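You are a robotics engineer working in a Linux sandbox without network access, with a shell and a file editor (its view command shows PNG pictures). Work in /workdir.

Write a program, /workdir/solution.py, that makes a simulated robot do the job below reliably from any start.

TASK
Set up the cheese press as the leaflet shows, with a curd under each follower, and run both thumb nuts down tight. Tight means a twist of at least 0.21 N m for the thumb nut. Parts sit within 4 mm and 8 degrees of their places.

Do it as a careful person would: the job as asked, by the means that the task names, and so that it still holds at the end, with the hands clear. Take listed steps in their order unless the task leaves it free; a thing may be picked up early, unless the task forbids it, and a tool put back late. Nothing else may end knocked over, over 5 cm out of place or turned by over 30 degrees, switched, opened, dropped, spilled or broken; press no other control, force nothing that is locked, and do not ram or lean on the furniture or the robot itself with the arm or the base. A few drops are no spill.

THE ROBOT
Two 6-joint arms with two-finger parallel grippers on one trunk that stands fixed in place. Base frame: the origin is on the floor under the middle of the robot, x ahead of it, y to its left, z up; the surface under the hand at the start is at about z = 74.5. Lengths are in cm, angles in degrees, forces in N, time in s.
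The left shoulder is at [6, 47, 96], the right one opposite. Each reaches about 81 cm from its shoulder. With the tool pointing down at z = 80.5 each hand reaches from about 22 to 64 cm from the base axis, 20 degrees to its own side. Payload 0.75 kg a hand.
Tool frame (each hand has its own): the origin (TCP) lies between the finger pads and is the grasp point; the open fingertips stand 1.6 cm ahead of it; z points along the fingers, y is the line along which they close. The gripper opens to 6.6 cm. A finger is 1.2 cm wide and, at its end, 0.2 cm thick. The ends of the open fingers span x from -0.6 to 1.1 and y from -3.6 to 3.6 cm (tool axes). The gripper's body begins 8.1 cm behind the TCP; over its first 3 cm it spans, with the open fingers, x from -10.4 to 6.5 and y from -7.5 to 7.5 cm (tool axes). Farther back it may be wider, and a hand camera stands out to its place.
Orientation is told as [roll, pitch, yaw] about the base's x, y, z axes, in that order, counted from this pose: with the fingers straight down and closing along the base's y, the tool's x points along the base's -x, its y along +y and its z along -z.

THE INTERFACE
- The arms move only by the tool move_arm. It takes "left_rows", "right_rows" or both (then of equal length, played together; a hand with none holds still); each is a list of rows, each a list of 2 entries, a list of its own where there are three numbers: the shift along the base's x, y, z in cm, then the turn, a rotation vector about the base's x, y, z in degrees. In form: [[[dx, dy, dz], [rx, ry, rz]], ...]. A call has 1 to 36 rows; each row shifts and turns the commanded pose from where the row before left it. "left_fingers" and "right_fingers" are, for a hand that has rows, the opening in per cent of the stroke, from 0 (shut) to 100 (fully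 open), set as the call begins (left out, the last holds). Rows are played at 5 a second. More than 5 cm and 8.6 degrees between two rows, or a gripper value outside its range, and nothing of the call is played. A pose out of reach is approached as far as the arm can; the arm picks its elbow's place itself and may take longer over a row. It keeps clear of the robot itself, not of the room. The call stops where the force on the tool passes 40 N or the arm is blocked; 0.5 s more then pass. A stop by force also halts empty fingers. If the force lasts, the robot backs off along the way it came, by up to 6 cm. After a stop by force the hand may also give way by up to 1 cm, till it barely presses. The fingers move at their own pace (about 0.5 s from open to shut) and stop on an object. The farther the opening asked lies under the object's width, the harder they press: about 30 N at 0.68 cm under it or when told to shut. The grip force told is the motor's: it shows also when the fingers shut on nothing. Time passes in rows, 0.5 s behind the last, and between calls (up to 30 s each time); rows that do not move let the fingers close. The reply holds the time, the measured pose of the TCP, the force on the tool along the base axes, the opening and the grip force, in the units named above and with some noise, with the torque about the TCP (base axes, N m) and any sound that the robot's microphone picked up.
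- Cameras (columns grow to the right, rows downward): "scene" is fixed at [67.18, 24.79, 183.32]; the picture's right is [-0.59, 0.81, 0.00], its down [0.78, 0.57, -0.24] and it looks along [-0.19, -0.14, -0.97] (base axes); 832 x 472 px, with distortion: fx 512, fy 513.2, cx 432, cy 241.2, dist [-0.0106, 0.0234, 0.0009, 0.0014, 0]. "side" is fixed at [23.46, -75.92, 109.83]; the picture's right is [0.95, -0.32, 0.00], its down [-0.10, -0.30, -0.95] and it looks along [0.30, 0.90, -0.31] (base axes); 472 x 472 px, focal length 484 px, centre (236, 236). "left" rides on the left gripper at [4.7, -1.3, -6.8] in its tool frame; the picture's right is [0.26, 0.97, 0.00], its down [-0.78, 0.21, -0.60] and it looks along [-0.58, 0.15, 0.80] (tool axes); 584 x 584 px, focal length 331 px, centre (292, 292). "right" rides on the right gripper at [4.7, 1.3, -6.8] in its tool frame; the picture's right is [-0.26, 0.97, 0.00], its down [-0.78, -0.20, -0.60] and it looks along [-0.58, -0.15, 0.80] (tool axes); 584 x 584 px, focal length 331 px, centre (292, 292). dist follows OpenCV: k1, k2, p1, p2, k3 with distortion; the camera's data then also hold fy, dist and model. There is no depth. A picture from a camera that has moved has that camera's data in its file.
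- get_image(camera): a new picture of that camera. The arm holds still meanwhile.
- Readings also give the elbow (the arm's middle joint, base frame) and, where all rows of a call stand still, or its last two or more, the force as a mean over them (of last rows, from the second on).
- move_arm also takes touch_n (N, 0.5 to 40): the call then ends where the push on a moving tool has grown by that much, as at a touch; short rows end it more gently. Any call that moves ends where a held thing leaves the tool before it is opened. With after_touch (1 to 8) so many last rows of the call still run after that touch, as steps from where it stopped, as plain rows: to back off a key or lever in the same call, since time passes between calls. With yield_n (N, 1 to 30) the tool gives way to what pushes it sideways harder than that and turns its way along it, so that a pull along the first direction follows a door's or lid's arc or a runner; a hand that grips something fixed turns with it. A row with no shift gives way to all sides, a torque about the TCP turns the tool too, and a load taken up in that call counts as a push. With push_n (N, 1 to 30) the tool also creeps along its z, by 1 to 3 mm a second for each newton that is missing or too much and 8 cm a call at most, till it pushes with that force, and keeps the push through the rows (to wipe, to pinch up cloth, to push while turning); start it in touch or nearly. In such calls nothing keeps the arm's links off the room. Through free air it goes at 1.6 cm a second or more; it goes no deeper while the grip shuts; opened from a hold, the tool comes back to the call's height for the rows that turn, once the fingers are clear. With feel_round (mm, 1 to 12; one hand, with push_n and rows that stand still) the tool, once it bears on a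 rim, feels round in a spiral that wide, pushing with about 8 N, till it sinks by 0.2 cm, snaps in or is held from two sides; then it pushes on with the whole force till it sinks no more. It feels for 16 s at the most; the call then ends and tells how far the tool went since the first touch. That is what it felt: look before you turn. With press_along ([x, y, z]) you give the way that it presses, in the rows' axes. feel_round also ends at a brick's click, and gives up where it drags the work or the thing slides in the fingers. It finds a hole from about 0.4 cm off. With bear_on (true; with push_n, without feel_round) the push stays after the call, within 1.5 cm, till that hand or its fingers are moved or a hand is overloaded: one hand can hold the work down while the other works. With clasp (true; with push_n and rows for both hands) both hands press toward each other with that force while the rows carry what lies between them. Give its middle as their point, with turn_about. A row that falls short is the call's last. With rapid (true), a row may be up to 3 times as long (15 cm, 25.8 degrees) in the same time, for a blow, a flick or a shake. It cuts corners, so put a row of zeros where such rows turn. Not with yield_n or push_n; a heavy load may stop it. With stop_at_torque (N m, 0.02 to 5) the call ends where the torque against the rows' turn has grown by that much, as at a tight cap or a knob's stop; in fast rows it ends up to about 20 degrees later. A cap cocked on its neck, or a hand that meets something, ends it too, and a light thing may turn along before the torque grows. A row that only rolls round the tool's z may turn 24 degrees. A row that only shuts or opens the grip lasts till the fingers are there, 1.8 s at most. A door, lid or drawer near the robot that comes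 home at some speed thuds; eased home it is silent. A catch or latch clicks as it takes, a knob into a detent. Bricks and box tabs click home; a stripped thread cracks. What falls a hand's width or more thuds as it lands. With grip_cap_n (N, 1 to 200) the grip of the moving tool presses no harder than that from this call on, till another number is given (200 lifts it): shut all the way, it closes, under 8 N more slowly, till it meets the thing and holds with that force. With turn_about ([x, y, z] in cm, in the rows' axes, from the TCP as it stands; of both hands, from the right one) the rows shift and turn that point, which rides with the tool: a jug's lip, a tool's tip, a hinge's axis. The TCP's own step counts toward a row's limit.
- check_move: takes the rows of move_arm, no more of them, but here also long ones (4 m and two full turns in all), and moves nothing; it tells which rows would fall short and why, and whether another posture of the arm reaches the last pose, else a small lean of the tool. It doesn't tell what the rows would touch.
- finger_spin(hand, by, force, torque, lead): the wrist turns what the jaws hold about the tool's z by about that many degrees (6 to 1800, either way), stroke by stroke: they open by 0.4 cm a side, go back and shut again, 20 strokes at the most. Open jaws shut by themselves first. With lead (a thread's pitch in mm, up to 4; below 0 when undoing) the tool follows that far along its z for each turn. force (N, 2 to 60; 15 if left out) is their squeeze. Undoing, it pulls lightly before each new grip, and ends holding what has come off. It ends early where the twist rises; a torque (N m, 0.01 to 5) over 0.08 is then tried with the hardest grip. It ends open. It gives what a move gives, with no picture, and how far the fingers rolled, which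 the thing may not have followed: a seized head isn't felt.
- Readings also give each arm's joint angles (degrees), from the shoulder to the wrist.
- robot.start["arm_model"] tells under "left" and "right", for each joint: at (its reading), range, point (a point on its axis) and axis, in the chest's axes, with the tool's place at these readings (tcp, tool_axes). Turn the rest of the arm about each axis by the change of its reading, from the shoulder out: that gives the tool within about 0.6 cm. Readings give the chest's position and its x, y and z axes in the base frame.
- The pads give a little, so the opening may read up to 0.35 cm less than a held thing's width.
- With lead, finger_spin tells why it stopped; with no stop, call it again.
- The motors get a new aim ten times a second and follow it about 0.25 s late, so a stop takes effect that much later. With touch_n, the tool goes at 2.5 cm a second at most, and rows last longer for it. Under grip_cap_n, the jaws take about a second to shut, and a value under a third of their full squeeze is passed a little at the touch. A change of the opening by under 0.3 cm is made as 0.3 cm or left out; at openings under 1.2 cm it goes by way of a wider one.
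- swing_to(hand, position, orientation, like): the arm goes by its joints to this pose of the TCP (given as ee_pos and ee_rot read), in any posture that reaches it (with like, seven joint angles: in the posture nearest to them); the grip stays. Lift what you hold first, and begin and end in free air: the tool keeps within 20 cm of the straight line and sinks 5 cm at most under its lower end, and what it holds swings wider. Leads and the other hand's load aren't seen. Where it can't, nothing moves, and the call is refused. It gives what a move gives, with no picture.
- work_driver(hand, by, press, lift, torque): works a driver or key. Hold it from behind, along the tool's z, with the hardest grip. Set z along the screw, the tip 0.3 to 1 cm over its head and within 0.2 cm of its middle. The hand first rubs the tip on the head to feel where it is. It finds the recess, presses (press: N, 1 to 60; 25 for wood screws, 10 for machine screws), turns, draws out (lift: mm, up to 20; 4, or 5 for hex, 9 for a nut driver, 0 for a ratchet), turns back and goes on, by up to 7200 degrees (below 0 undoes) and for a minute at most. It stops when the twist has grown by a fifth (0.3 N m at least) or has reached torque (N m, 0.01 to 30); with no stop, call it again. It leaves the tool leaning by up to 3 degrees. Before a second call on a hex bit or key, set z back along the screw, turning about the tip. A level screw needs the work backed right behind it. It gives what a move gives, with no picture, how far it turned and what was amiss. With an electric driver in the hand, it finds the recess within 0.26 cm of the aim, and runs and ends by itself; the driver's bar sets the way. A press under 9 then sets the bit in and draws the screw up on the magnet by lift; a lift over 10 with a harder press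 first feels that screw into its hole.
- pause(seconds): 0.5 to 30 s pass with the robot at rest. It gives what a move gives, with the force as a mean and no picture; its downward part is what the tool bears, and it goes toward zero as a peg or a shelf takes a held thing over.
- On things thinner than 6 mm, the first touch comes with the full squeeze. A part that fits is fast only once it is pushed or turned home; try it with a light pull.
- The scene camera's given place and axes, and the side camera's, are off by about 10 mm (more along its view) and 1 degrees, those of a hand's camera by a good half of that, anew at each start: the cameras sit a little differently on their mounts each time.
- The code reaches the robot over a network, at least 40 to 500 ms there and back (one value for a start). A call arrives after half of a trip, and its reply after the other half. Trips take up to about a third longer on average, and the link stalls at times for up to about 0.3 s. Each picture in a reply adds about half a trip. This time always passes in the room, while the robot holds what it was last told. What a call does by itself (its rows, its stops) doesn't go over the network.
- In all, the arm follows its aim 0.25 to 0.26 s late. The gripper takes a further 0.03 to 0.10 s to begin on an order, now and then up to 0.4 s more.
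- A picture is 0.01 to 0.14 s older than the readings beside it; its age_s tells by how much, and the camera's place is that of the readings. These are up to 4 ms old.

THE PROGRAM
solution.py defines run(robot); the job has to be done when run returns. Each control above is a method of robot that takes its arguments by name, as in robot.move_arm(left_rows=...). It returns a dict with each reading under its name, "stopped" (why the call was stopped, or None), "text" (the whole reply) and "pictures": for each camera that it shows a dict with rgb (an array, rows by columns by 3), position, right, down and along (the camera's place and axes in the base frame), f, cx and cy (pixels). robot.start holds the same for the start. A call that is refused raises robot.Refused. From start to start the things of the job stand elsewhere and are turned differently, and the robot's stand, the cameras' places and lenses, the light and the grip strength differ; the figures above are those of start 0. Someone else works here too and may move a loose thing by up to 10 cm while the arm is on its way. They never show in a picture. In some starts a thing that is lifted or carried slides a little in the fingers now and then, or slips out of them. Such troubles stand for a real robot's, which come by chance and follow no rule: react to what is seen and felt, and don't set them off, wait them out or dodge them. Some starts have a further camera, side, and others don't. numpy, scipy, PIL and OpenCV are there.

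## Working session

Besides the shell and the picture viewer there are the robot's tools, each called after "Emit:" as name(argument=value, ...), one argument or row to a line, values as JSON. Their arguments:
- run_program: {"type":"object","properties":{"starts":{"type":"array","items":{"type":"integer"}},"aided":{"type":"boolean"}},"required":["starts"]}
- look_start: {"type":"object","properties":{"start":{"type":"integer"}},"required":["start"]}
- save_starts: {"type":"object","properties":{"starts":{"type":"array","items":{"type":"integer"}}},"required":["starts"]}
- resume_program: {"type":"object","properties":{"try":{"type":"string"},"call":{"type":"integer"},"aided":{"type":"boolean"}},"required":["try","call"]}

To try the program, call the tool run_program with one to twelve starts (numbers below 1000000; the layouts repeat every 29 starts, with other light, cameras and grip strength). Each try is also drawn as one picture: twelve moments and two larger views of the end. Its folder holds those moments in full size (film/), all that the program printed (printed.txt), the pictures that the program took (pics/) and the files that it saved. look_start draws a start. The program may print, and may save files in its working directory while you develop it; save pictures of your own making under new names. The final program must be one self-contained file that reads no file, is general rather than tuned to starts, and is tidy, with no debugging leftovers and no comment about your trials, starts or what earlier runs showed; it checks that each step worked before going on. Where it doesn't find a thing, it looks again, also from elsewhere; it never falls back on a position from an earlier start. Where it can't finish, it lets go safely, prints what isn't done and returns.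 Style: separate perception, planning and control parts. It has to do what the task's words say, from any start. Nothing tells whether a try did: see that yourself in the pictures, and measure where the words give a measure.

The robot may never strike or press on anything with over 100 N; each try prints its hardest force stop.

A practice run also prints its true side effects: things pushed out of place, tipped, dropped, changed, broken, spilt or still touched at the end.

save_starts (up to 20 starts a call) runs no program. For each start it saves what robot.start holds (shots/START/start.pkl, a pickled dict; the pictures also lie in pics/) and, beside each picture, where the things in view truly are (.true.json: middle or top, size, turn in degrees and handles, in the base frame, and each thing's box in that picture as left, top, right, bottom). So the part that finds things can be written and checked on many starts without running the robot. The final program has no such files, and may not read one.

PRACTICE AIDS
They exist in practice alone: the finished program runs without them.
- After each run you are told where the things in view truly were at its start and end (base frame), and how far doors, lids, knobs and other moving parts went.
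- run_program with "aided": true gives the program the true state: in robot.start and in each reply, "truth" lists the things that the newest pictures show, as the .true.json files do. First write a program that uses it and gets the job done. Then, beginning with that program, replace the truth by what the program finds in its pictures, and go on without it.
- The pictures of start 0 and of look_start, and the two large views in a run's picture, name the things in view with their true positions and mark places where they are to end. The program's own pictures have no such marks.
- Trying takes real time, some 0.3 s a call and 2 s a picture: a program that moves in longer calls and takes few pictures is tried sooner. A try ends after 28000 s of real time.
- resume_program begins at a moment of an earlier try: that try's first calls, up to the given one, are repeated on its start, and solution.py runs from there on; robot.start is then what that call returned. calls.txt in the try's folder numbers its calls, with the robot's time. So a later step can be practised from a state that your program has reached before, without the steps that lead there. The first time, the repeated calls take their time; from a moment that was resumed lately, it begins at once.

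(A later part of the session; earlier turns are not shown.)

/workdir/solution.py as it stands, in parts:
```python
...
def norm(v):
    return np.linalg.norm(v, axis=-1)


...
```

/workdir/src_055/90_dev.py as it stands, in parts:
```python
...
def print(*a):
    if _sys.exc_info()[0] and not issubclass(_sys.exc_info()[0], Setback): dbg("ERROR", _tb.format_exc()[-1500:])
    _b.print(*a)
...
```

Emit:
run_program(
  starts=[145,146,148,149,151,152,154,155,157,158,160,161],
  aided=false,
)

```text
start 145: the program ran to its end; ended at 1365 s after 645 calls; force stops 0; side effects: none; picture: runs/055_start145/film.png
truly, at the start (base frame, cm): cheese press base middle [44.9, 11.2, 83.3], turned 101.0 degrees; whey pan middle [66.7, 45.7, 76.3], turned 103.0 degrees; cheese mold middle [47.8, 52.1, 78.5], turned -107.0 degrees; cheese curd middle [54.2, -10.2, 77.5], turned -85.0 degrees; follower middle [36.8, -17.6, 77.3], turned 173.0 degrees; cheese mold middle [60.1, 28.6, 78.5], turned -52.0 degrees; cheese curd middle [55.0, -19.2, 77.5], turned -85.0 degrees; follower middle [41.3, -8.2, 77.7], turned -61.0 degrees; press bar middle [63.2, -17.9, 77.1], turned -85.0 degrees; press spring middle [48.5, 31.5, 77.0], turned 86.0 degrees; press spring middle [42.7, 27.6, 77.0], turned -178.0 degrees; thumb nut middle [57.5, -26.4, 76.3], turned 131.0 degrees; thumb nut middle [41.6, -28.9, 76.3], turned 155.0 degrees; first cheese press parts board middle [53.5, 39.0, 75.6], turned -90.0 degrees; second cheese press parts board middle [52.9, -18.9, 75.4], turned -85.0 degrees; cheese press leaflet middle [79.5, 10.0, 87.8], turned -90.0 degrees
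truly, at the end (base frame, cm): cheese press base middle [28.7, 0.4, 83.3], turned 92.0 degrees; whey pan middle [28.6, 0.3, 77.8], turned -88.0 degrees; cheese mold middle [28.8, -3.4, 80.4], turned -94.0 degrees; cheese curd middle [28.6, 4.0, 79.8], turned -81.0 degrees; follower middle [28.5, 4.1, 84.0], turned 139.0 degrees; cheese mold middle [28.5, 4.1, 80.4], turned 133.0 degrees; cheese curd middle [28.7, -3.3, 79.8], turned -71.0 degrees; follower middle [28.8, -3.4, 84.0], turned 180.0 degrees; press bar middle [28.8, 0.5, 87.1], turned -88.0 degrees; press spring middle [28.4, 10.1, 89.4], turned 42.0 degrees; press spring middle [29.1, -9.2, 89.4], turned -141.0 degrees; thumb nut middle [28.3, 10.1, 91.7], turned -114.0 degrees; thumb nut middle [29.1, -9.3, 91.7], turned 152.0 degrees; first cheese press parts board middle [53.5, 39.0, 75.6], turned -90.0 degrees; second cheese press parts board middle [52.9, -18.9, 75.4], turned -85.0 degrees
Setback: the thumb nut is not where it was
The press is set up; the nuts bore 0.33 and 0.34 N m.

start 146: the program ran to its end; ended at 1099 s after 546 calls; force stops 0; side effects: none; picture: runs/055_start146/film.png
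truly, at the start (base frame, cm): cheese press base middle [45.1, 4.8, 83.3], turned -76.0 degrees; whey pan middle [64.5, 42.9, 76.3], turned 1.0 degrees; cheese mold middle [51.2, 49.0, 78.2], turned 93.0 degrees; cheese curd middle [55.2, -16.8, 77.5], turned -93.0 degrees; follower middle [38.3, -14.8, 77.5], turned 165.0 degrees; cheese mold middle [48.7, 37.6, 78.5], turned -109.0 degrees; cheese curd middle [54.8, -25.8, 77.5], turned -93.0 degrees; follower middle [47.6, -19.5, 77.7], turned -83.0 degrees; press bar middle [63.1, -25.6, 77.1], turned -93.0 degrees; press spring middle [47.7, 20.6, 77.0], turned -150.0 degrees; press spring middle [35.7, 23.1, 76.0], turned 160.0 degrees; thumb nut middle [54.4, -32.6, 76.3], turned -146.0 degrees; thumb nut middle [37.5, -27.9, 75.7], turned -91.0 degrees; second cheese press parts board middle [52.9, -25.2, 75.4], turned -93.0 degrees
truly, at the end (base frame, cm): cheese press base middle [28.9, 2.0, 83.3], turned -86.0 degrees; whey pan middle [28.9, 1.9, 77.8], turned -86.0 degrees; cheese mold middle [28.6, 5.6, 80.4], turned 55.0 degrees; cheese curd middle [28.5, 5.4, 79.8], turned -135.0 degrees; follower middle [28.6, 5.6, 84.0], turned 55.0 degrees; cheese mold middle [29.1, -1.8, 80.4], turned -109.0 degrees; cheese curd middle [29.0, -1.6, 79.8], turned -66.0 degrees; follower middle [29.2, -1.7, 84.0], turned -86.0 degrees; press bar middle [29.0, 2.0, 87.1], turned -86.0 degrees; press spring middle [28.2, 11.6, 89.4], turned 77.0 degrees; press spring middle [29.7, -7.8, 89.4], turned -153.0 degrees; thumb nut middle [29.7, -7.7, 91.7], turned -71.0 degrees; thumb nut middle [28.2, 11.6, 91.7], turned -158.0 degrees; first cheese press parts board middle [53.5, 34.0, 75.6], turned -90.0 degrees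; second cheese press parts board middle [52.9, -25.2, 75.4], turned -93.0 degrees
The press is set up; the nuts bore 0.32 and 0.34 N m.

start 148: the program ran to its end; ended at 1234 s after 581 calls; force stops 0; side effects: none; picture: runs/055_start148/film.png
truly, at the start (base frame, cm): cheese press base middle [55.6, 4.9, 83.3], turned 72.0 degrees; whey pan middle [64.2, 38.6, 76.3], turned -168.0 degrees; cheese mold middle [50.3, 40.3, 78.5], turned 89.0 degrees; cheese curd middle [53.5, -16.4, 77.5], turned 115.0 degrees; follower middle [43.1, -16.6, 77.7], turned -89.0 degrees; cheese mold middle [57.2, 25.8, 78.5], turned -46.0 degrees; cheese curd middle [55.0, -31.2, 77.5], turned 97.0 degrees; follower middle [35.4, -12.0, 76.7], turned -124.0 degrees; press bar middle [63.8, -24.0, 77.1], turned -90.0 degrees; press spring middle [54.9, 48.6, 76.0], turned 52.0 degrees; press spring middle [40.2, 26.7, 77.0], turned 8.0 degrees; thumb nut middle [55.0, -38.4, 75.8], turned 70.0 degrees; thumb nut middle [40.4, -31.2, 76.3], turned 145.0 degrees; second cheese press parts board middle [53.5, -24.0, 75.4], turned -90.0 degrees; first cheese press parts board middle [53.5, 34.0, 75.6], turned -90.0 degrees
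truly, at the end (base frame, cm): cheese press base middle [29.0, 5.7, 83.3], turned 95.0 degrees; whey pan middle [28.9, 5.7, 77.8], turned 95.0 degrees; cheese mold middle [28.6, 9.4, 80.4], turned -86.0 degrees; cheese curd middle [29.4, 2.0, 79.8], turned 137.0 degrees; follower middle [29.4, 2.0, 84.0], turned -75.0 degrees; cheese mold middle [29.3, 2.0, 80.4], turned -18.0 degrees; cheese curd middle [28.7, 9.5, 79.8], turned -120.0 degrees; follower middle [28.6, 9.4, 84.0], turned -147.0 degrees; press bar middle [29.0, 5.8, 87.1], turned -85.0 degrees; press spring middle [29.9, -3.9, 89.4], turned -138.0 degrees; press spring middle [28.1, 15.4, 89.4], turned -79.0 degrees; thumb nut middle [28.1, 15.3, 91.7], turned -24.0 degrees; thumb nut middle [29.9, -4.0, 91.7], turned 156.0 degrees; first cheese press parts board middle [53.5, 34.0, 75.6], turned -90.0 degrees; second cheese press parts board middle [53.5, -24.0, 75.4], turned -90.0 degrees
The press is set up; the nuts bore 0.35 and 0.34 N m.

start 149: the program ran to its end; ended at 1441 s after 681 calls; force stops 0; side effects: none; picture: runs/055_start149/film.png
truly, at the start (base frame, cm): cheese press base middle [51.2, 5.6, 83.3], turned -21.0 degrees; whey pan middle [68.3, 37.4, 76.2], turned 104.0 degrees; cheese mold middle [48.3, 45.7, 78.5], turned 121.0 degrees; cheese curd middle [52.8, -11.3, 77.5], turned 120.0 degrees; follower middle [44.4, -24.3, 77.7], turned 178.0 degrees; cheese mold middle [50.0, 29.5, 78.5], turned 176.0 degrees; cheese curd middle [52.8, -23.2, 77.5], turned -137.0 degrees; follower middle [34.8, -11.8, 76.7], turned -22.0 degrees; press bar middle [65.9, -34.7, 76.5], turned 101.0 degrees; press spring middle [52.5, 20.9, 77.0], turned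 12.0 degrees; press spring middle [36.8, 26.3, 75.4], turned 95.0 degrees; thumb nut middle [53.5, -34.1, 76.3], turned 93.0 degrees; thumb nut middle [43.3, -34.8, 76.3], turned 94.0 degrees; first cheese press parts board middle [53.5, 34.0, 75.6], turned -90.0 degrees; second cheese press parts board middle [52.6, -23.0, 75.4], turned -89.0 degrees; cheese press leaflet middle [79.6, 5.0, 87.8], turned -90.0 degrees
truly, at the end (base frame, cm): cheese press base middle [28.6, 4.2, 83.3], turned 95.0 degrees; whey pan middle [28.5, 4.1, 77.8], turned -85.0 degrees; cheese mold middle [28.2, 7.7, 80.4], turned -64.0 degrees; cheese curd middle [28.9, 0.3, 79.8], turned 38.0 degrees; follower middle [29.0, 0.5, 84.0], turned -178.0 degrees; cheese mold middle [28.9, 0.5, 80.4], turned -178.0 degrees; cheese curd middle [28.3, 7.6, 79.8], turned 172.0 degrees; follower middle [28.2, 7.7, 84.0], turned -48.0 degrees; press bar middle [28.5, 4.3, 87.1], turned 95.0 degrees; press spring middle [27.7, 13.9, 89.4], turned 53.0 degrees; press spring middle [29.4, -5.4, 89.4], turned -63.0 degrees; thumb nut middle [27.7, 13.9, 91.7], turned -160.0 degrees; thumb nut middle [29.4, -5.5, 91.7], turned 154.0 degrees; first cheese press parts board middle [53.5, 34.0, 75.6], turned -90.0 degrees; second cheese press parts board middle [52.6, -23.0, 75.4], turned -89.0 degrees
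Setback: the follower is not where it was
The press is set up; the nuts bore 0.32 and 0.35 N m.

start 151: the program ran to its end; ended at 1482 s after 668 calls; force stops 0; side effects: none; picture: runs/055_start151/film.png
truly, at the start (base frame, cm): cheese press base middle [51.0, -4.7, 83.3], turned -15.0 degrees; whey pan middle [61.3, 24.5, 76.3], turned -88.0 degrees; cheese mold middle [47.4, 32.0, 78.5], turned 67.0 degrees; cheese curd middle [50.1, -47.1, 77.5], turned -159.0 degrees; follower middle [44.7, -32.5, 77.7], turned 90.0 degrees; cheese mold middle [50.4, 22.6, 78.5], turned -88.0 degrees; cheese curd middle [53.9, -34.2, 77.5], turned -110.0 degrees; follower middle [37.1, -28.1, 77.3], turned -4.0 degrees; press bar middle [63.1, -31.4, 77.1], turned 93.0 degrees; press spring middle [63.1, 35.4, 77.0], turned 57.0 degrees; press spring middle [43.3, 17.7, 77.0], turned -89.0 degrees; thumb nut middle [57.4, -41.8, 76.3], turned 21.0 degrees; thumb nut middle [37.5, -38.7, 75.3], turned -119.0 degrees; second cheese press parts board middle [53.5, -34.0, 75.4], turned -90.0 degrees; first cheese press parts board middle [53.8, 24.3, 75.6], turned -88.0 degrees
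truly, at the end (base frame, cm): cheese press base middle [28.9, 0.3, 83.3], turned -95.0 degrees; whey pan middle [28.8, 0.2, 77.8], turned 85.0 degrees; cheese mold middle [28.6, -3.4, 80.4], turned 48.0 degrees; cheese curd middle [28.4, -3.4, 79.8], turned -124.0 degrees; follower middle [29.2, 4.0, 84.0], turned -77.0 degrees; cheese mold middle [29.1, 4.0, 80.4], turned 114.0 degrees; cheese curd middle [29.0, 3.9, 79.8], turned 83.0 degrees; follower middle [28.6, -3.4, 84.0], turned 21.0 degrees; press bar middle [28.9, 0.4, 87.1], turned 85.0 degrees; press spring middle [29.7, 9.9, 89.4], turned 32.0 degrees; press spring middle [28.0, -9.4, 89.4], turned -23.0 degrees; thumb nut middle [29.7, 9.9, 91.7], turned -168.0 degrees; thumb nut middle [28.1, -9.4, 91.7], turned -35.0 degrees; second cheese press parts board middle [53.5, -34.0, 75.4], turned -90.0 degrees; first cheese press parts board middle [53.8, 24.3, 75.6], turned -88.0 degrees
Setback: the follower is not where it was
The press is set up; the nuts bore 0.37 and 0.32 N m.

start 152: the program ran to its end; ended at 1345 s after 621 calls; force stops 0; side effects: none; picture: runs/055_start152/film.png
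truly, at the start (base frame, cm): cheese press base middle [53.1, -5.0, 83.3], turned 38.0 degrees; whey pan middle [66.5, 18.8, 76.3], turned -83.0 degrees; cheese mold middle [57.9, 39.4, 78.1], turned -2.0 degrees; cheese curd middle [60.2, -24.1, 77.5], turned 12.0 degrees; follower middle [39.6, -23.4, 76.7], turned 99.0 degrees; cheese mold middle [54.2, 26.2, 78.5], turned -103.0 degrees; cheese curd middle [61.8, -33.9, 77.5], turned -145.0 degrees; follower middle [46.6, -33.8, 77.7], turned 133.0 degrees; press bar middle [68.8, -34.0, 77.1], turned -90.0 degrees; press spring middle [64.4, 34.8, 77.0], turned 109.0 degrees; press spring middle [50.3, 14.5, 77.0], turned 173.0 degrees; thumb nut middle [54.9, -48.4, 75.8], turned 109.0 degrees; thumb nut middle [51.5, -43.0, 76.3], turned -90.0 degrees; first cheese press parts board middle [56.9, 24.2, 75.6], turned -89.0 degrees; second cheese press parts board middle [58.5, -34.0, 75.4], turned -90.0 degrees
truly, at the end (base frame, cm): cheese press base middle [32.9, -0.9, 83.3], turned 65.0 degrees; whey pan middle [32.9, -0.9, 77.8], turned -115.0 degrees; cheese mold middle [34.5, 2.4, 80.4], turned -59.0 degrees; cheese curd middle [34.7, 2.3, 79.8], turned -13.0 degrees; follower middle [34.5, 2.4, 84.0], turned -143.0 degrees; cheese mold middle [31.3, -4.3, 80.4], turned -132.0 degrees; cheese curd middle [31.3, -4.5, 79.8], turned -52.0 degrees; follower middle [31.3, -4.3, 84.0], turned 83.0 degrees; press bar middle [32.9, -0.8, 87.1], turned -115.0 degrees; press spring middle [37.0, 7.9, 89.4], turned 75.0 degrees; press spring middle [28.7, -9.5, 89.4], turned 42.0 degrees; thumb nut middle [37.1, 7.9, 91.7], turned 36.0 degrees; thumb nut middle [28.8, -9.6, 91.7], turned -11.0 degrees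; second cheese press parts board middle [58.7, -34.0, 75.4], turned -90.0 degrees; first cheese press parts board middle [56.9, 24.2, 75.6], turned -89.0 degrees
The press is set up; the nuts bore 0.33 and 0.32 N m.

start 154: the program ran to its end; ended at 1321 s after 636 calls; force stops 0; side effects: none; picture: runs/055_start154/film.png
truly, at the start (base frame, cm): cheese press base middle [53.7, 9.0, 83.3], turned 2.0 degrees; whey pan middle [70.3, 41.4, 76.3], turned 10.0 degrees; cheese mold middle [53.7, 41.3, 78.5], turned 56.0 degrees; cheese curd middle [64.1, -12.4, 77.5], turned 156.0 degrees; follower middle [47.3, -25.6, 77.7], turned 139.0 degrees; cheese mold middle [55.3, 32.1, 78.5], turned -89.0 degrees; cheese curd middle [59.6, -25.4, 77.5], turned -91.0 degrees; follower middle [41.5, -13.1, 77.3], turned 102.0 degrees; press bar middle [69.2, -34.2, 76.8], turned 85.0 degrees; press spring middle [62.9, 32.5, 77.0], turned -62.0 degrees; press spring middle [48.4, 20.2, 77.0], turned 100.0 degrees; thumb nut middle [59.4, -33.9, 76.3], turned -91.0 degrees; thumb nut middle [44.7, -37.9, 76.3], turned -48.0 degrees; second cheese press parts board middle [57.6, -24.9, 75.4], turned -91.0 degrees
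truly, at the end (base frame, cm): cheese press base middle [30.0, 0.3, 83.3], turned 84.0 degrees; whey pan middle [30.0, 0.3, 77.8], turned -96.0 degrees; cheese mold middle [29.5, -3.4, 80.4], turned 53.0 degrees; cheese curd middle [30.5, 4.0, 79.8], turned 168.0 degrees; follower middle [29.6, -3.5, 84.0], turned -35.0 degrees; cheese mold middle [30.4, 3.9, 80.4], turned 104.0 degrees; cheese curd middle [29.3, -3.5, 79.8], turned -105.0 degrees; follower middle [30.3, 3.9, 84.0], turned -112.0 degrees; press bar middle [29.9, 0.4, 87.1], turned -96.0 degrees; press spring middle [30.9, 10.0, 89.4], turned -90.0 degrees; press spring middle [28.9, -9.3, 89.4], turned -16.0 degrees; thumb nut middle [31.0, 10.0, 91.7], turned -33.0 degrees; thumb nut middle [29.0, -9.3, 91.7], turned 8.0 degrees; first cheese press parts board middle [58.8, 33.7, 75.6], turned -89.0 degrees; second cheese press parts board middle [57.6, -24.9, 75.4], turned -91.0 degrees
Setback: a move was stopped in row 18 (right hand): the held thing left the tool; the commanded pose is now the measured one
The press is set up; the nuts bore 0.34 and 0.33 N m.

start 155: the program ran to its end; ended at 1258 s after 590 calls; force stops 0; side effects: none; picture: runs/055_start155/film.png
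truly, at the start (base frame, cm): cheese press base middle [52.8, 13.9, 83.3], turned -154.0 degrees; whey pan middle [65.9, 46.0, 76.3], turned 40.0 degrees; cheese mold middle [48.0, 58.9, 78.2], turned -113.0 degrees; cheese curd middle [56.2, -6.0, 77.5], turned -90.0 degrees; follower middle [34.6, -11.7, 76.7], turned 135.0 degrees; cheese mold middle [49.9, 42.3, 78.5], turned -91.0 degrees; cheese curd middle [54.7, -16.3, 77.5], turned -128.0 degrees; follower middle [46.2, -15.0, 77.7], turned -90.0 degrees; press bar middle [68.9, -20.6, 76.6], turned -128.0 degrees; press spring middle [47.9, 34.8, 77.0], turned -93.0 degrees; press spring middle [41.3, 31.3, 77.0], turned -53.0 degrees; thumb nut middle [56.2, -27.4, 76.3], turned 165.0 degrees; thumb nut middle [40.6, -21.3, 76.3], turned -171.0 degrees; second cheese press parts board middle [54.2, -14.5, 75.4], turned -90.0 degrees
truly, at the end (base frame, cm): cheese press base middle [30.6, 5.3, 83.3], turned -85.0 degrees; whey pan middle [30.6, 5.3, 77.8], turned 95.0 degrees; cheese mold middle [30.2, 8.9, 80.4], turned -148.0 degrees; cheese curd middle [30.4, 9.1, 79.8], turned -80.0 degrees; follower middle [30.2, 9.0, 84.0], turned 132.0 degrees; cheese mold middle [30.9, 1.6, 80.4], turned 163.0 degrees; cheese curd middle [30.8, 1.5, 79.8], turned 111.0 degrees; follower middle [30.9, 1.7, 84.0], turned -86.0 degrees; press bar middle [30.6, 5.4, 87.1], turned -85.0 degrees; press spring middle [31.5, -4.4, 89.4], turned 117.0 degrees; press spring middle [29.7, 15.0, 89.4], turned -91.0 degrees; thumb nut middle [29.6, 15.0, 91.7], turned -158.0 degrees; thumb nut middle [31.5, -4.4, 91.7], turned -69.0 degrees; first cheese press parts board middle [53.4, 43.8, 75.6], turned -91.0 degrees
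The press is set up; the nuts bore 0.32 and 0.34 N m.

start 157: the program ran to its end; ended at 1251 s after 568 calls; force stops 0; side effects: none; picture: runs/055_start157/film.png
truly, at the start (base frame, cm): cheese press base middle [48.0, 5.3, 83.3], turned 61.0 degrees; whey pan middle [61.0, 34.0, 76.3], turned -90.0 degrees; cheese mold middle [49.1, 41.3, 78.5], turned -69.0 degrees; cheese curd middle [55.7, -16.5, 77.5], turned -94.0 degrees; follower middle [44.0, -16.9, 77.7], turned -3.0 degrees; cheese mold middle [47.7, 32.6, 78.5], turned 94.0 degrees; cheese curd middle [55.0, -25.5, 77.5], turned -94.0 degrees; follower middle [36.4, -20.7, 76.7], turned 78.0 degrees; press bar middle [50.0, -31.2, 76.7], turned 176.0 degrees; press spring middle [68.7, 35.3, 76.0], turned 58.0 degrees; press spring middle [36.0, 23.0, 76.0], turned 168.0 degrees; thumb nut middle [54.2, -38.1, 76.3], turned -122.0 degrees; thumb nut middle [43.9, -38.5, 75.8], turned 140.0 degrees; first cheese press parts board middle [53.5, 34.0, 75.6], turned -90.0 degrees; second cheese press parts board middle [53.1, -24.8, 75.4], turned -94.0 degrees
truly, at the end (base frame, cm): cheese press base middle [30.3, 0.6, 83.3], turned 89.0 degrees; whey pan middle [30.3, 0.6, 77.8], turned -91.0 degrees; cheese mold middle [30.3, -3.1, 80.4], turned 162.0 degrees; cheese curd middle [30.4, 4.0, 79.8], turned -33.0 degrees; follower middle [30.3, 4.1, 84.0], turned 172.0 degrees; cheese mold middle [30.3, 4.2, 80.4], turned -159.0 degrees; cheese curd middle [30.2, -3.0, 79.8], turned -75.0 degrees; follower middle [30.2, -3.2, 84.0], turned 71.0 degrees; press bar middle [30.4, 0.7, 87.1], turned -91.0 degrees; press spring middle [30.4, 10.2, 89.4], turned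 -108.0 degrees; press spring middle [30.2, -9.1, 89.4], turned -144.0 degrees; thumb nut middle [30.2, -9.1, 91.7], turned -75.0 degrees; thumb nut middle [30.4, 10.3, 91.7], turned -73.0 degrees; first cheese press parts board middle [53.5, 34.0, 75.6], turned -90.0 degrees; second cheese press parts board middle [53.1, -24.8, 75.4], turned -94.0 degrees
The press is set up; the nuts bore 0.32 and 0.35 N m.

start 158: the program ran to its end; ended at 1869 s after 706 calls; force stops 0; side effects: none; picture: runs/055_start158/film.png
truly, at the start (base frame, cm): cheese press base middle [44.8, 6.9, 83.3], turned 33.0 degrees; whey pan middle [67.9, 39.5, 76.2], turned -80.0 degrees; cheese mold middle [64.3, 24.0, 78.5], turned 7.0 degrees; cheese curd middle [64.1, -9.6, 77.3], turned -142.0 degrees; follower middle [47.5, -14.7, 77.7], turned -7.0 degrees; cheese mold middle [55.2, 41.4, 78.5], turned 123.0 degrees; cheese curd middle [54.2, -25.6, 77.5], turned 116.0 degrees; follower middle [37.3, -25.1, 77.3], turned -24.0 degrees; press bar middle [68.8, -27.8, 76.6], turned 57.0 degrees; press spring middle [56.8, 28.6, 77.0], turned 128.0 degrees; press spring middle [41.4, 26.2, 77.0], turned 105.0 degrees; thumb nut middle [52.3, -32.4, 76.3], turned -111.0 degrees; thumb nut middle [45.5, -36.2, 76.3], turned -10.0 degrees; second cheese press parts board middle [53.5, -24.0, 75.4], turned -90.0 degrees
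truly, at the end (base frame, cm): cheese press base middle [29.6, -0.7, 83.3], turned 91.0 degrees; whey pan middle [29.5, -0.7, 77.8], turned -89.0 degrees; cheese mold middle [29.4, 2.9, 80.4], turned 39.0 degrees; cheese curd middle [29.4, 2.7, 79.8], turned -48.0 degrees; follower middle [29.5, -4.5, 84.0], turned -107.0 degrees; cheese mold middle [29.6, -4.4, 80.4], turned 133.0 degrees; cheese curd middle [29.6, -4.5, 79.8], turned 134.0 degrees; follower middle [29.5, 2.9, 84.0], turned -52.0 degrees; press bar middle [29.6, -0.7, 87.1], turned 91.0 degrees; press spring middle [29.8, -10.5, 89.4], turned 128.0 degrees; press spring middle [29.3, 9.0, 89.4], turned 78.0 degrees; thumb nut middle [29.3, 9.0, 91.7], turned -28.0 degrees; thumb nut middle [29.8, -10.4, 91.7], turned 17.0 degrees; first cheese press parts board middle [53.4, 34.6, 75.6], turned -90.0 degrees; second cheese press parts board middle [53.5, -24.0, 75.4], turned -90.0 degrees
Setback: a move was stopped in row 13 (left hand): the held thing left the tool; the commanded pose is now the measured one
The press is set up; the nuts bore 0.37 and 0.34 N m.

start 160: the program ran to its end; ended at 1259 s after 603 calls; force stops 0; side effects: none; picture: runs/055_start160/film.png
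truly, at the start (base frame, cm): cheese press base middle [44.2, -2.6, 83.3], turned -12.0 degrees; whey pan middle [59.6, 24.2, 76.3], turned -3.0 degrees; cheese mold middle [48.7, 38.7, 78.3], turned 21.0 degrees; cheese curd middle [55.5, -25.5, 77.5], turned -90.0 degrees; follower middle [41.3, -25.9, 77.7], turned 170.0 degrees; cheese mold middle [59.7, 37.1, 78.5], turned 80.0 degrees; cheese curd middle [54.0, -39.4, 77.5], turned 18.0 degrees; follower middle [45.9, -35.7, 77.7], turned -2.0 degrees; press bar middle [63.8, -34.0, 77.1], turned -90.0 degrees; press spring middle [51.5, 14.0, 77.0], turned -90.0 degrees; press spring middle [36.0, 9.9, 76.0], turned 115.0 degrees; thumb nut middle [58.8, -48.6, 75.7], turned -48.0 degrees; thumb nut middle [37.6, -45.6, 75.3], turned -25.0 degrees; first cheese press parts board middle [53.5, 24.0, 75.6], turned -90.0 degrees; second cheese press parts board middle [53.5, -34.0, 75.4], turned -90.0 degrees
truly, at the end (base frame, cm): cheese press base middle [33.6, -3.4, 83.3], turned -44.0 degrees; whey pan middle [33.5, -3.4, 77.8], turned -44.0 degrees; cheese mold middle [36.2, -5.9, 80.4], turned -130.0 degrees; cheese curd middle [36.2, -5.8, 79.8], turned -69.0 degrees; follower middle [36.2, -5.9, 84.0], turned -169.0 degrees; cheese mold middle [30.9, -0.8, 80.4], turned -6.0 degrees; cheese curd middle [30.7, -1.0, 79.8], turned -98.0 degrees; follower middle [31.0, -0.8, 84.0], turned 44.0 degrees; press bar middle [33.6, -3.5, 87.1], turned 135.0 degrees; press spring middle [40.6, -10.2, 89.4], turned -35.0 degrees; press spring middle [26.8, 3.4, 89.4], turned -65.0 degrees; thumb nut middle [26.7, 3.4, 91.7], turned -165.0 degrees; thumb nut middle [40.6, -10.2, 91.7], turned 106.0 degrees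; second cheese press parts board middle [53.5, -34.0, 75.4], turned -90.0 degrees; first cheese press parts board middle [53.5, 24.0, 75.6], turned -90.0 degrees
The press is set up; the nuts bore 0.36 and 0.33 N m.

start 161: the program ran to its end; ended at 1184 s after 554 calls; force stops 0; side effects: none; picture: runs/055_start161/film.png
truly, at the start (base frame, cm): cheese press base middle [49.5, 11.5, 83.3], turned 81.0 degrees; whey pan middle [61.8, 40.0, 76.3], turned -90.0 degrees; cheese mold middle [55.0, 53.0, 78.5], turned 81.0 degrees; cheese curd middle [55.3, -12.0, 77.5], turned -91.0 degrees; follower middle [46.8, -11.3, 77.7], turned 33.0 degrees; cheese mold middle [49.0, 41.8, 78.5], turned -133.0 degrees; cheese curd middle [55.1, -21.0, 77.5], turned -91.0 degrees; follower middle [36.6, -8.6, 77.2], turned -29.0 degrees; press bar middle [63.7, -26.5, 77.1], turned -100.0 degrees; press spring middle [60.5, 28.1, 77.0], turned 83.0 degrees; press spring middle [37.0, 28.7, 76.0], turned -81.0 degrees; thumb nut middle [55.6, -33.1, 76.3], turned 152.0 degrees; thumb nut middle [48.1, -24.4, 76.3], turned -96.0 degrees; second cheese press parts board middle [53.1, -20.4, 75.4], turned -91.0 degrees; first cheese press parts board middle [54.3, 40.0, 75.6], turned -90.0 degrees
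truly, at the end (base frame, cm): cheese press base middle [28.7, 7.4, 83.3], turned 90.0 degrees; whey pan middle [28.6, 7.4, 77.8], turned -90.0 degrees; cheese mold middle [28.6, 11.1, 80.4], turned -114.0 degrees; cheese curd middle [28.6, 10.9, 79.8], turned -90.0 degrees; follower middle [28.7, 3.7, 84.0], turned 22.0 degrees; cheese mold middle [28.6, 3.7, 80.4], turned 132.0 degrees; cheese curd middle [28.4, 3.6, 79.8], turned -84.0 degrees; follower middle [28.6, 11.1, 84.0], turned -133.0 degrees; press bar middle [28.6, 7.5, 87.1], turned -90.0 degrees; press spring middle [28.6, 17.1, 89.4], turned -157.0 degrees; press spring middle [28.6, -2.3, 89.4], turned 70.0 degrees; thumb nut middle [28.7, 17.1, 91.7], turned -168.0 degrees; thumb nut middle [28.6, -2.3, 91.7], turned -74.0 degrees; first cheese press parts board middle [54.3, 40.0, 75.6], turned -90.0 degrees; second cheese press parts board middle [53.1, -20.4, 75.4], turned -91.0 degrees
The press is set up; the nuts bore 0.33 and 0.33 N m.
```

```bash
cd /workdir; cat > /tmp/ends.py <<'E'
import numpy as np
# base, pan, molds, followers, curds, bar, springs, nuts (true end places of run 055)
D={145:((28.7,.4),(28.6,.3),[(28.8,-3.4),(28.5,4.1)],[(28.5,4.1),(28.8,-3.4)],[(28.6,4),(28.7,-3.3)],(28.8,.5),[(28.4,10.1),(29.1,-9.2)],[(28.3,10.1),(29.1,-9.3)]),
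146:((28.9,2),(28.9,1.9),[(28.6,5.6),(29.1,-1.8)],[(28.6,5.6),(29.2,-1.7)],[(28.5,5.4),(29,-1.6)],(29,2),[(28.2,11.6),(29.7,-7.8)],[(29.7,-7.7),(28.2,11.6)]),
148:((29,5.7),(28.9,5.7),[(28.6,9.4),(29.3,2)],[(29.4,2),(28.6,9.4)],[(29.4,2),(28.7,9.5)],(29,5.8),[(29.9,-3.9),(28.1,15.4)],[(28.1,15.3),(29.9,-4)]),
149:((28.6,4.2),(28.5,4.1),[(28.2,7.7),(28.9,.5)],[(29,.5),(28.2,7.7)],[(28.9,.3),(28.3,7.6)],(28.5,4.3),[(27.7,13.9),(29.4,-5.4)],[(27.7,13.9),(29.4,-5.5)]),
151:((28.9,.3),(28.8,.2),[(28.6,-3.4),(29.1,4)],[(29.2,4),(28.6,-3.4)],[(28.4,-3.4),(29,3.9)],(28.9,.4),[(29.7,9.9),(28,-9.4)],[(29.7,9.9),(28.1,-9.4)]),
152:((32.9,-.9),(32.9,-.9),[(34.5,2.4),(31.3,-4.3)],[(34.5,2.4),(31.3,-4.3)],[(34.7,2.3),(31.3,-4.5)],(32.9,-.8),[(37,7.9),(28.7,-9.5)],[(37.1,7.9),(28.8,-9.6)]),
154:((30,.3),(30,.3),[(29.5,-3.4),(30.4,3.9)],[(29.6,-3.5),(30.3,3.9)],[(30.5,4),(29.3,-3.5)],(29.9,.4),[(30.9,10),(28.9,-9.3)],[(31,10),(29,-9.3)]),
155:((30.6,5.3),(30.6,5.3),[(30.2,8.9),(30.9,1.6)],[(30.2,9),(30.9,1.7)],[(30.4,9.1),(30.8,1.5)],(30.6,5.4),[(31.5,-4.4),(29.7,15)],[(29.6,15),(31.5,-4.4)]),
157:((30.3,.6),(30.3,.6),[(30.3,-3.1),(30.3,4.2)],[(30.3,4.1),(30.2,-3.2)],[(30.4,4),(30.2,-3)],(30.4,.7),[(30.4,10.2),(30.2,-9.1)],[(30.2,-9.1),(30.4,10.3)]),
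158:((29.6,-.7),(29.5,-.7),[(29.4,2.9),(29.6,-4.4)],[(29.5,-4.5),(29.5,2.9)],[(29.4,2.7),(29.6,-4.5)],(29.6,-.7),[(29.8,-10.5),(29.3,9)],[(29.3,9),(29.8,-10.4)]),
160:((33.6,-3.4),(33.5,-3.4),[(36.2,-5.9),(30.9,-.8)],[(36.2,-5.9),(31,-.8)],[(36.2,-5.8),(30.7,-1)],(33.6,-3.5),[(40.6,-10.2),(26.8,3.4)],[(26.7,3.4),(40.6,-10.2)]),
161:((28.7,7.4),(28.6,7.4),[(28.6,11.1),(28.6,3.7)],[(28.7,3.7),(28.6,11.1)],[(28.6,10.9),(28.4,3.6)],(28.6,7.5),[(28.6,17.1),(28.6,-2.3)],[(28.7,17.1),(28.6,-2.3)])}
for s,(b,pan,mo,fo,cu,bar,sp,nu) in D.items():
    b=np.array(b);u=np.subtract(*nu);u/=np.linalg.norm(u)
    e=lambda ps,r:max(min(np.linalg.norm(np.array(p)-b-k*r*u) for k in(1,-1)) for p in ps)*10
    print(s,*["%s %.1f"%(n,e(p,r)) for n,p,r in(("pan",[pan],0),("mold",mo,3.69),("foll",fo,3.69),("curd",cu,3.69),("bar",[bar],0),("spring",sp,9.7),("nut",nu,9.7))])
E
python /tmp/ends.py; cmp solution.py runs/055_start158/solution.py && echo same file; grep -n -i -E "truth|open\(|pickle|\.json|imwrite|imread|dbg|TODO" solution.py; grep -n "print(" solution.py
```

```text
145 pan 1.4 mold 1.2 foll 1.2 curd 1.5 bar 1.4 spring 1.0 nut 0.1
146 pan 1.0 mold 1.5 foll 0.8 curd 3.0 bar 1.0 spring 1.4 nut 0.9
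148 pan 1.0 mold 0.6 foll 0.6 curd 1.3 bar 1.0 spring 0.6 nut 0.6
149 pan 1.4 mold 1.9 foll 1.9 curd 2.8 bar 1.4 spring 0.8 nut 0.6
151 pan 1.4 mold 1.1 foll 0.2 curd 2.2 bar 1.0 spring 1.0 nut 0.7
152 pan 0.0 mold 0.7 foll 0.7 curd 2.7 bar 1.0 spring 1.7 nut 0.9
154 pan 0.0 mold 1.2 foll 1.3 curd 3.4 bar 1.4 spring 1.1 nut 0.5
155 pan 0.0 mold 0.8 foll 0.9 curd 2.0 bar 1.0 spring 0.6 nut 0.7
157 pan 0.0 mold 1.0 foll 1.9 curd 3.0 bar 1.4 spring 1.0 nut 0.0
158 pan 1.0 mold 1.4 foll 2.2 curd 3.1 bar 0.0 spring 1.1 nut 0.5
160 pan 1.0 mold 0.9 foll 0.9 curd 3.2 bar 1.0 spring 1.3 nut 0.7
161 pan 1.0 mold 1.2 foll 1.2 curd 3.0 bar 1.4 spring 1.5 nut 0.5
same file
2380:                print(f"Setback: {setback}")
2383:            print("Not done: " + "; ".join(self.left_to_do()))
2385:            print("The press is set up; the nuts bore {:.2f} and {:.2f} N m.".format(*self.turned[1:]))
2392:                print(f"Setback: {setback}")
```

View /workdir/runs/055_start158/film.png

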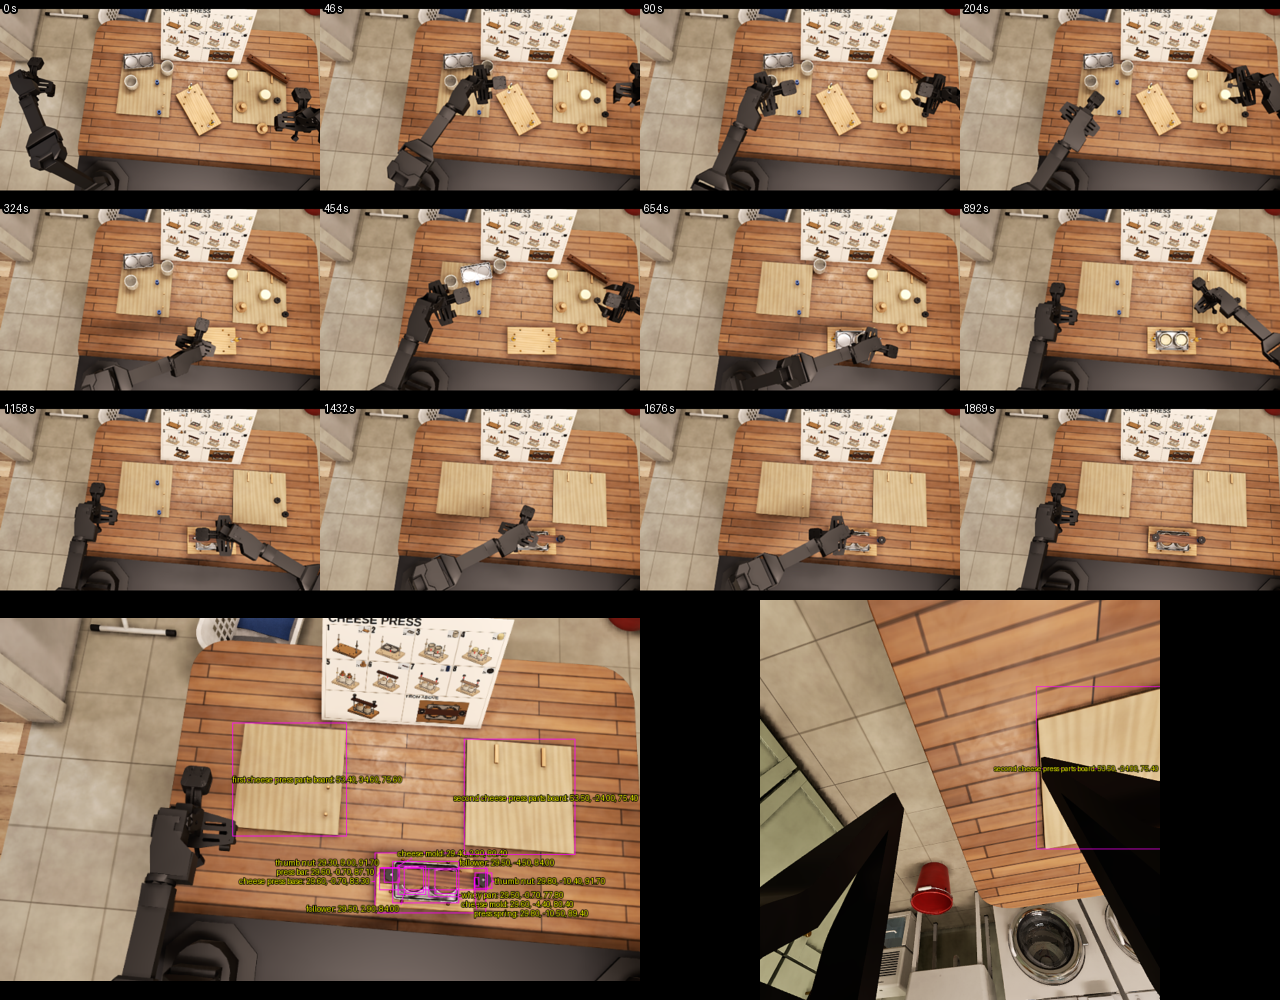

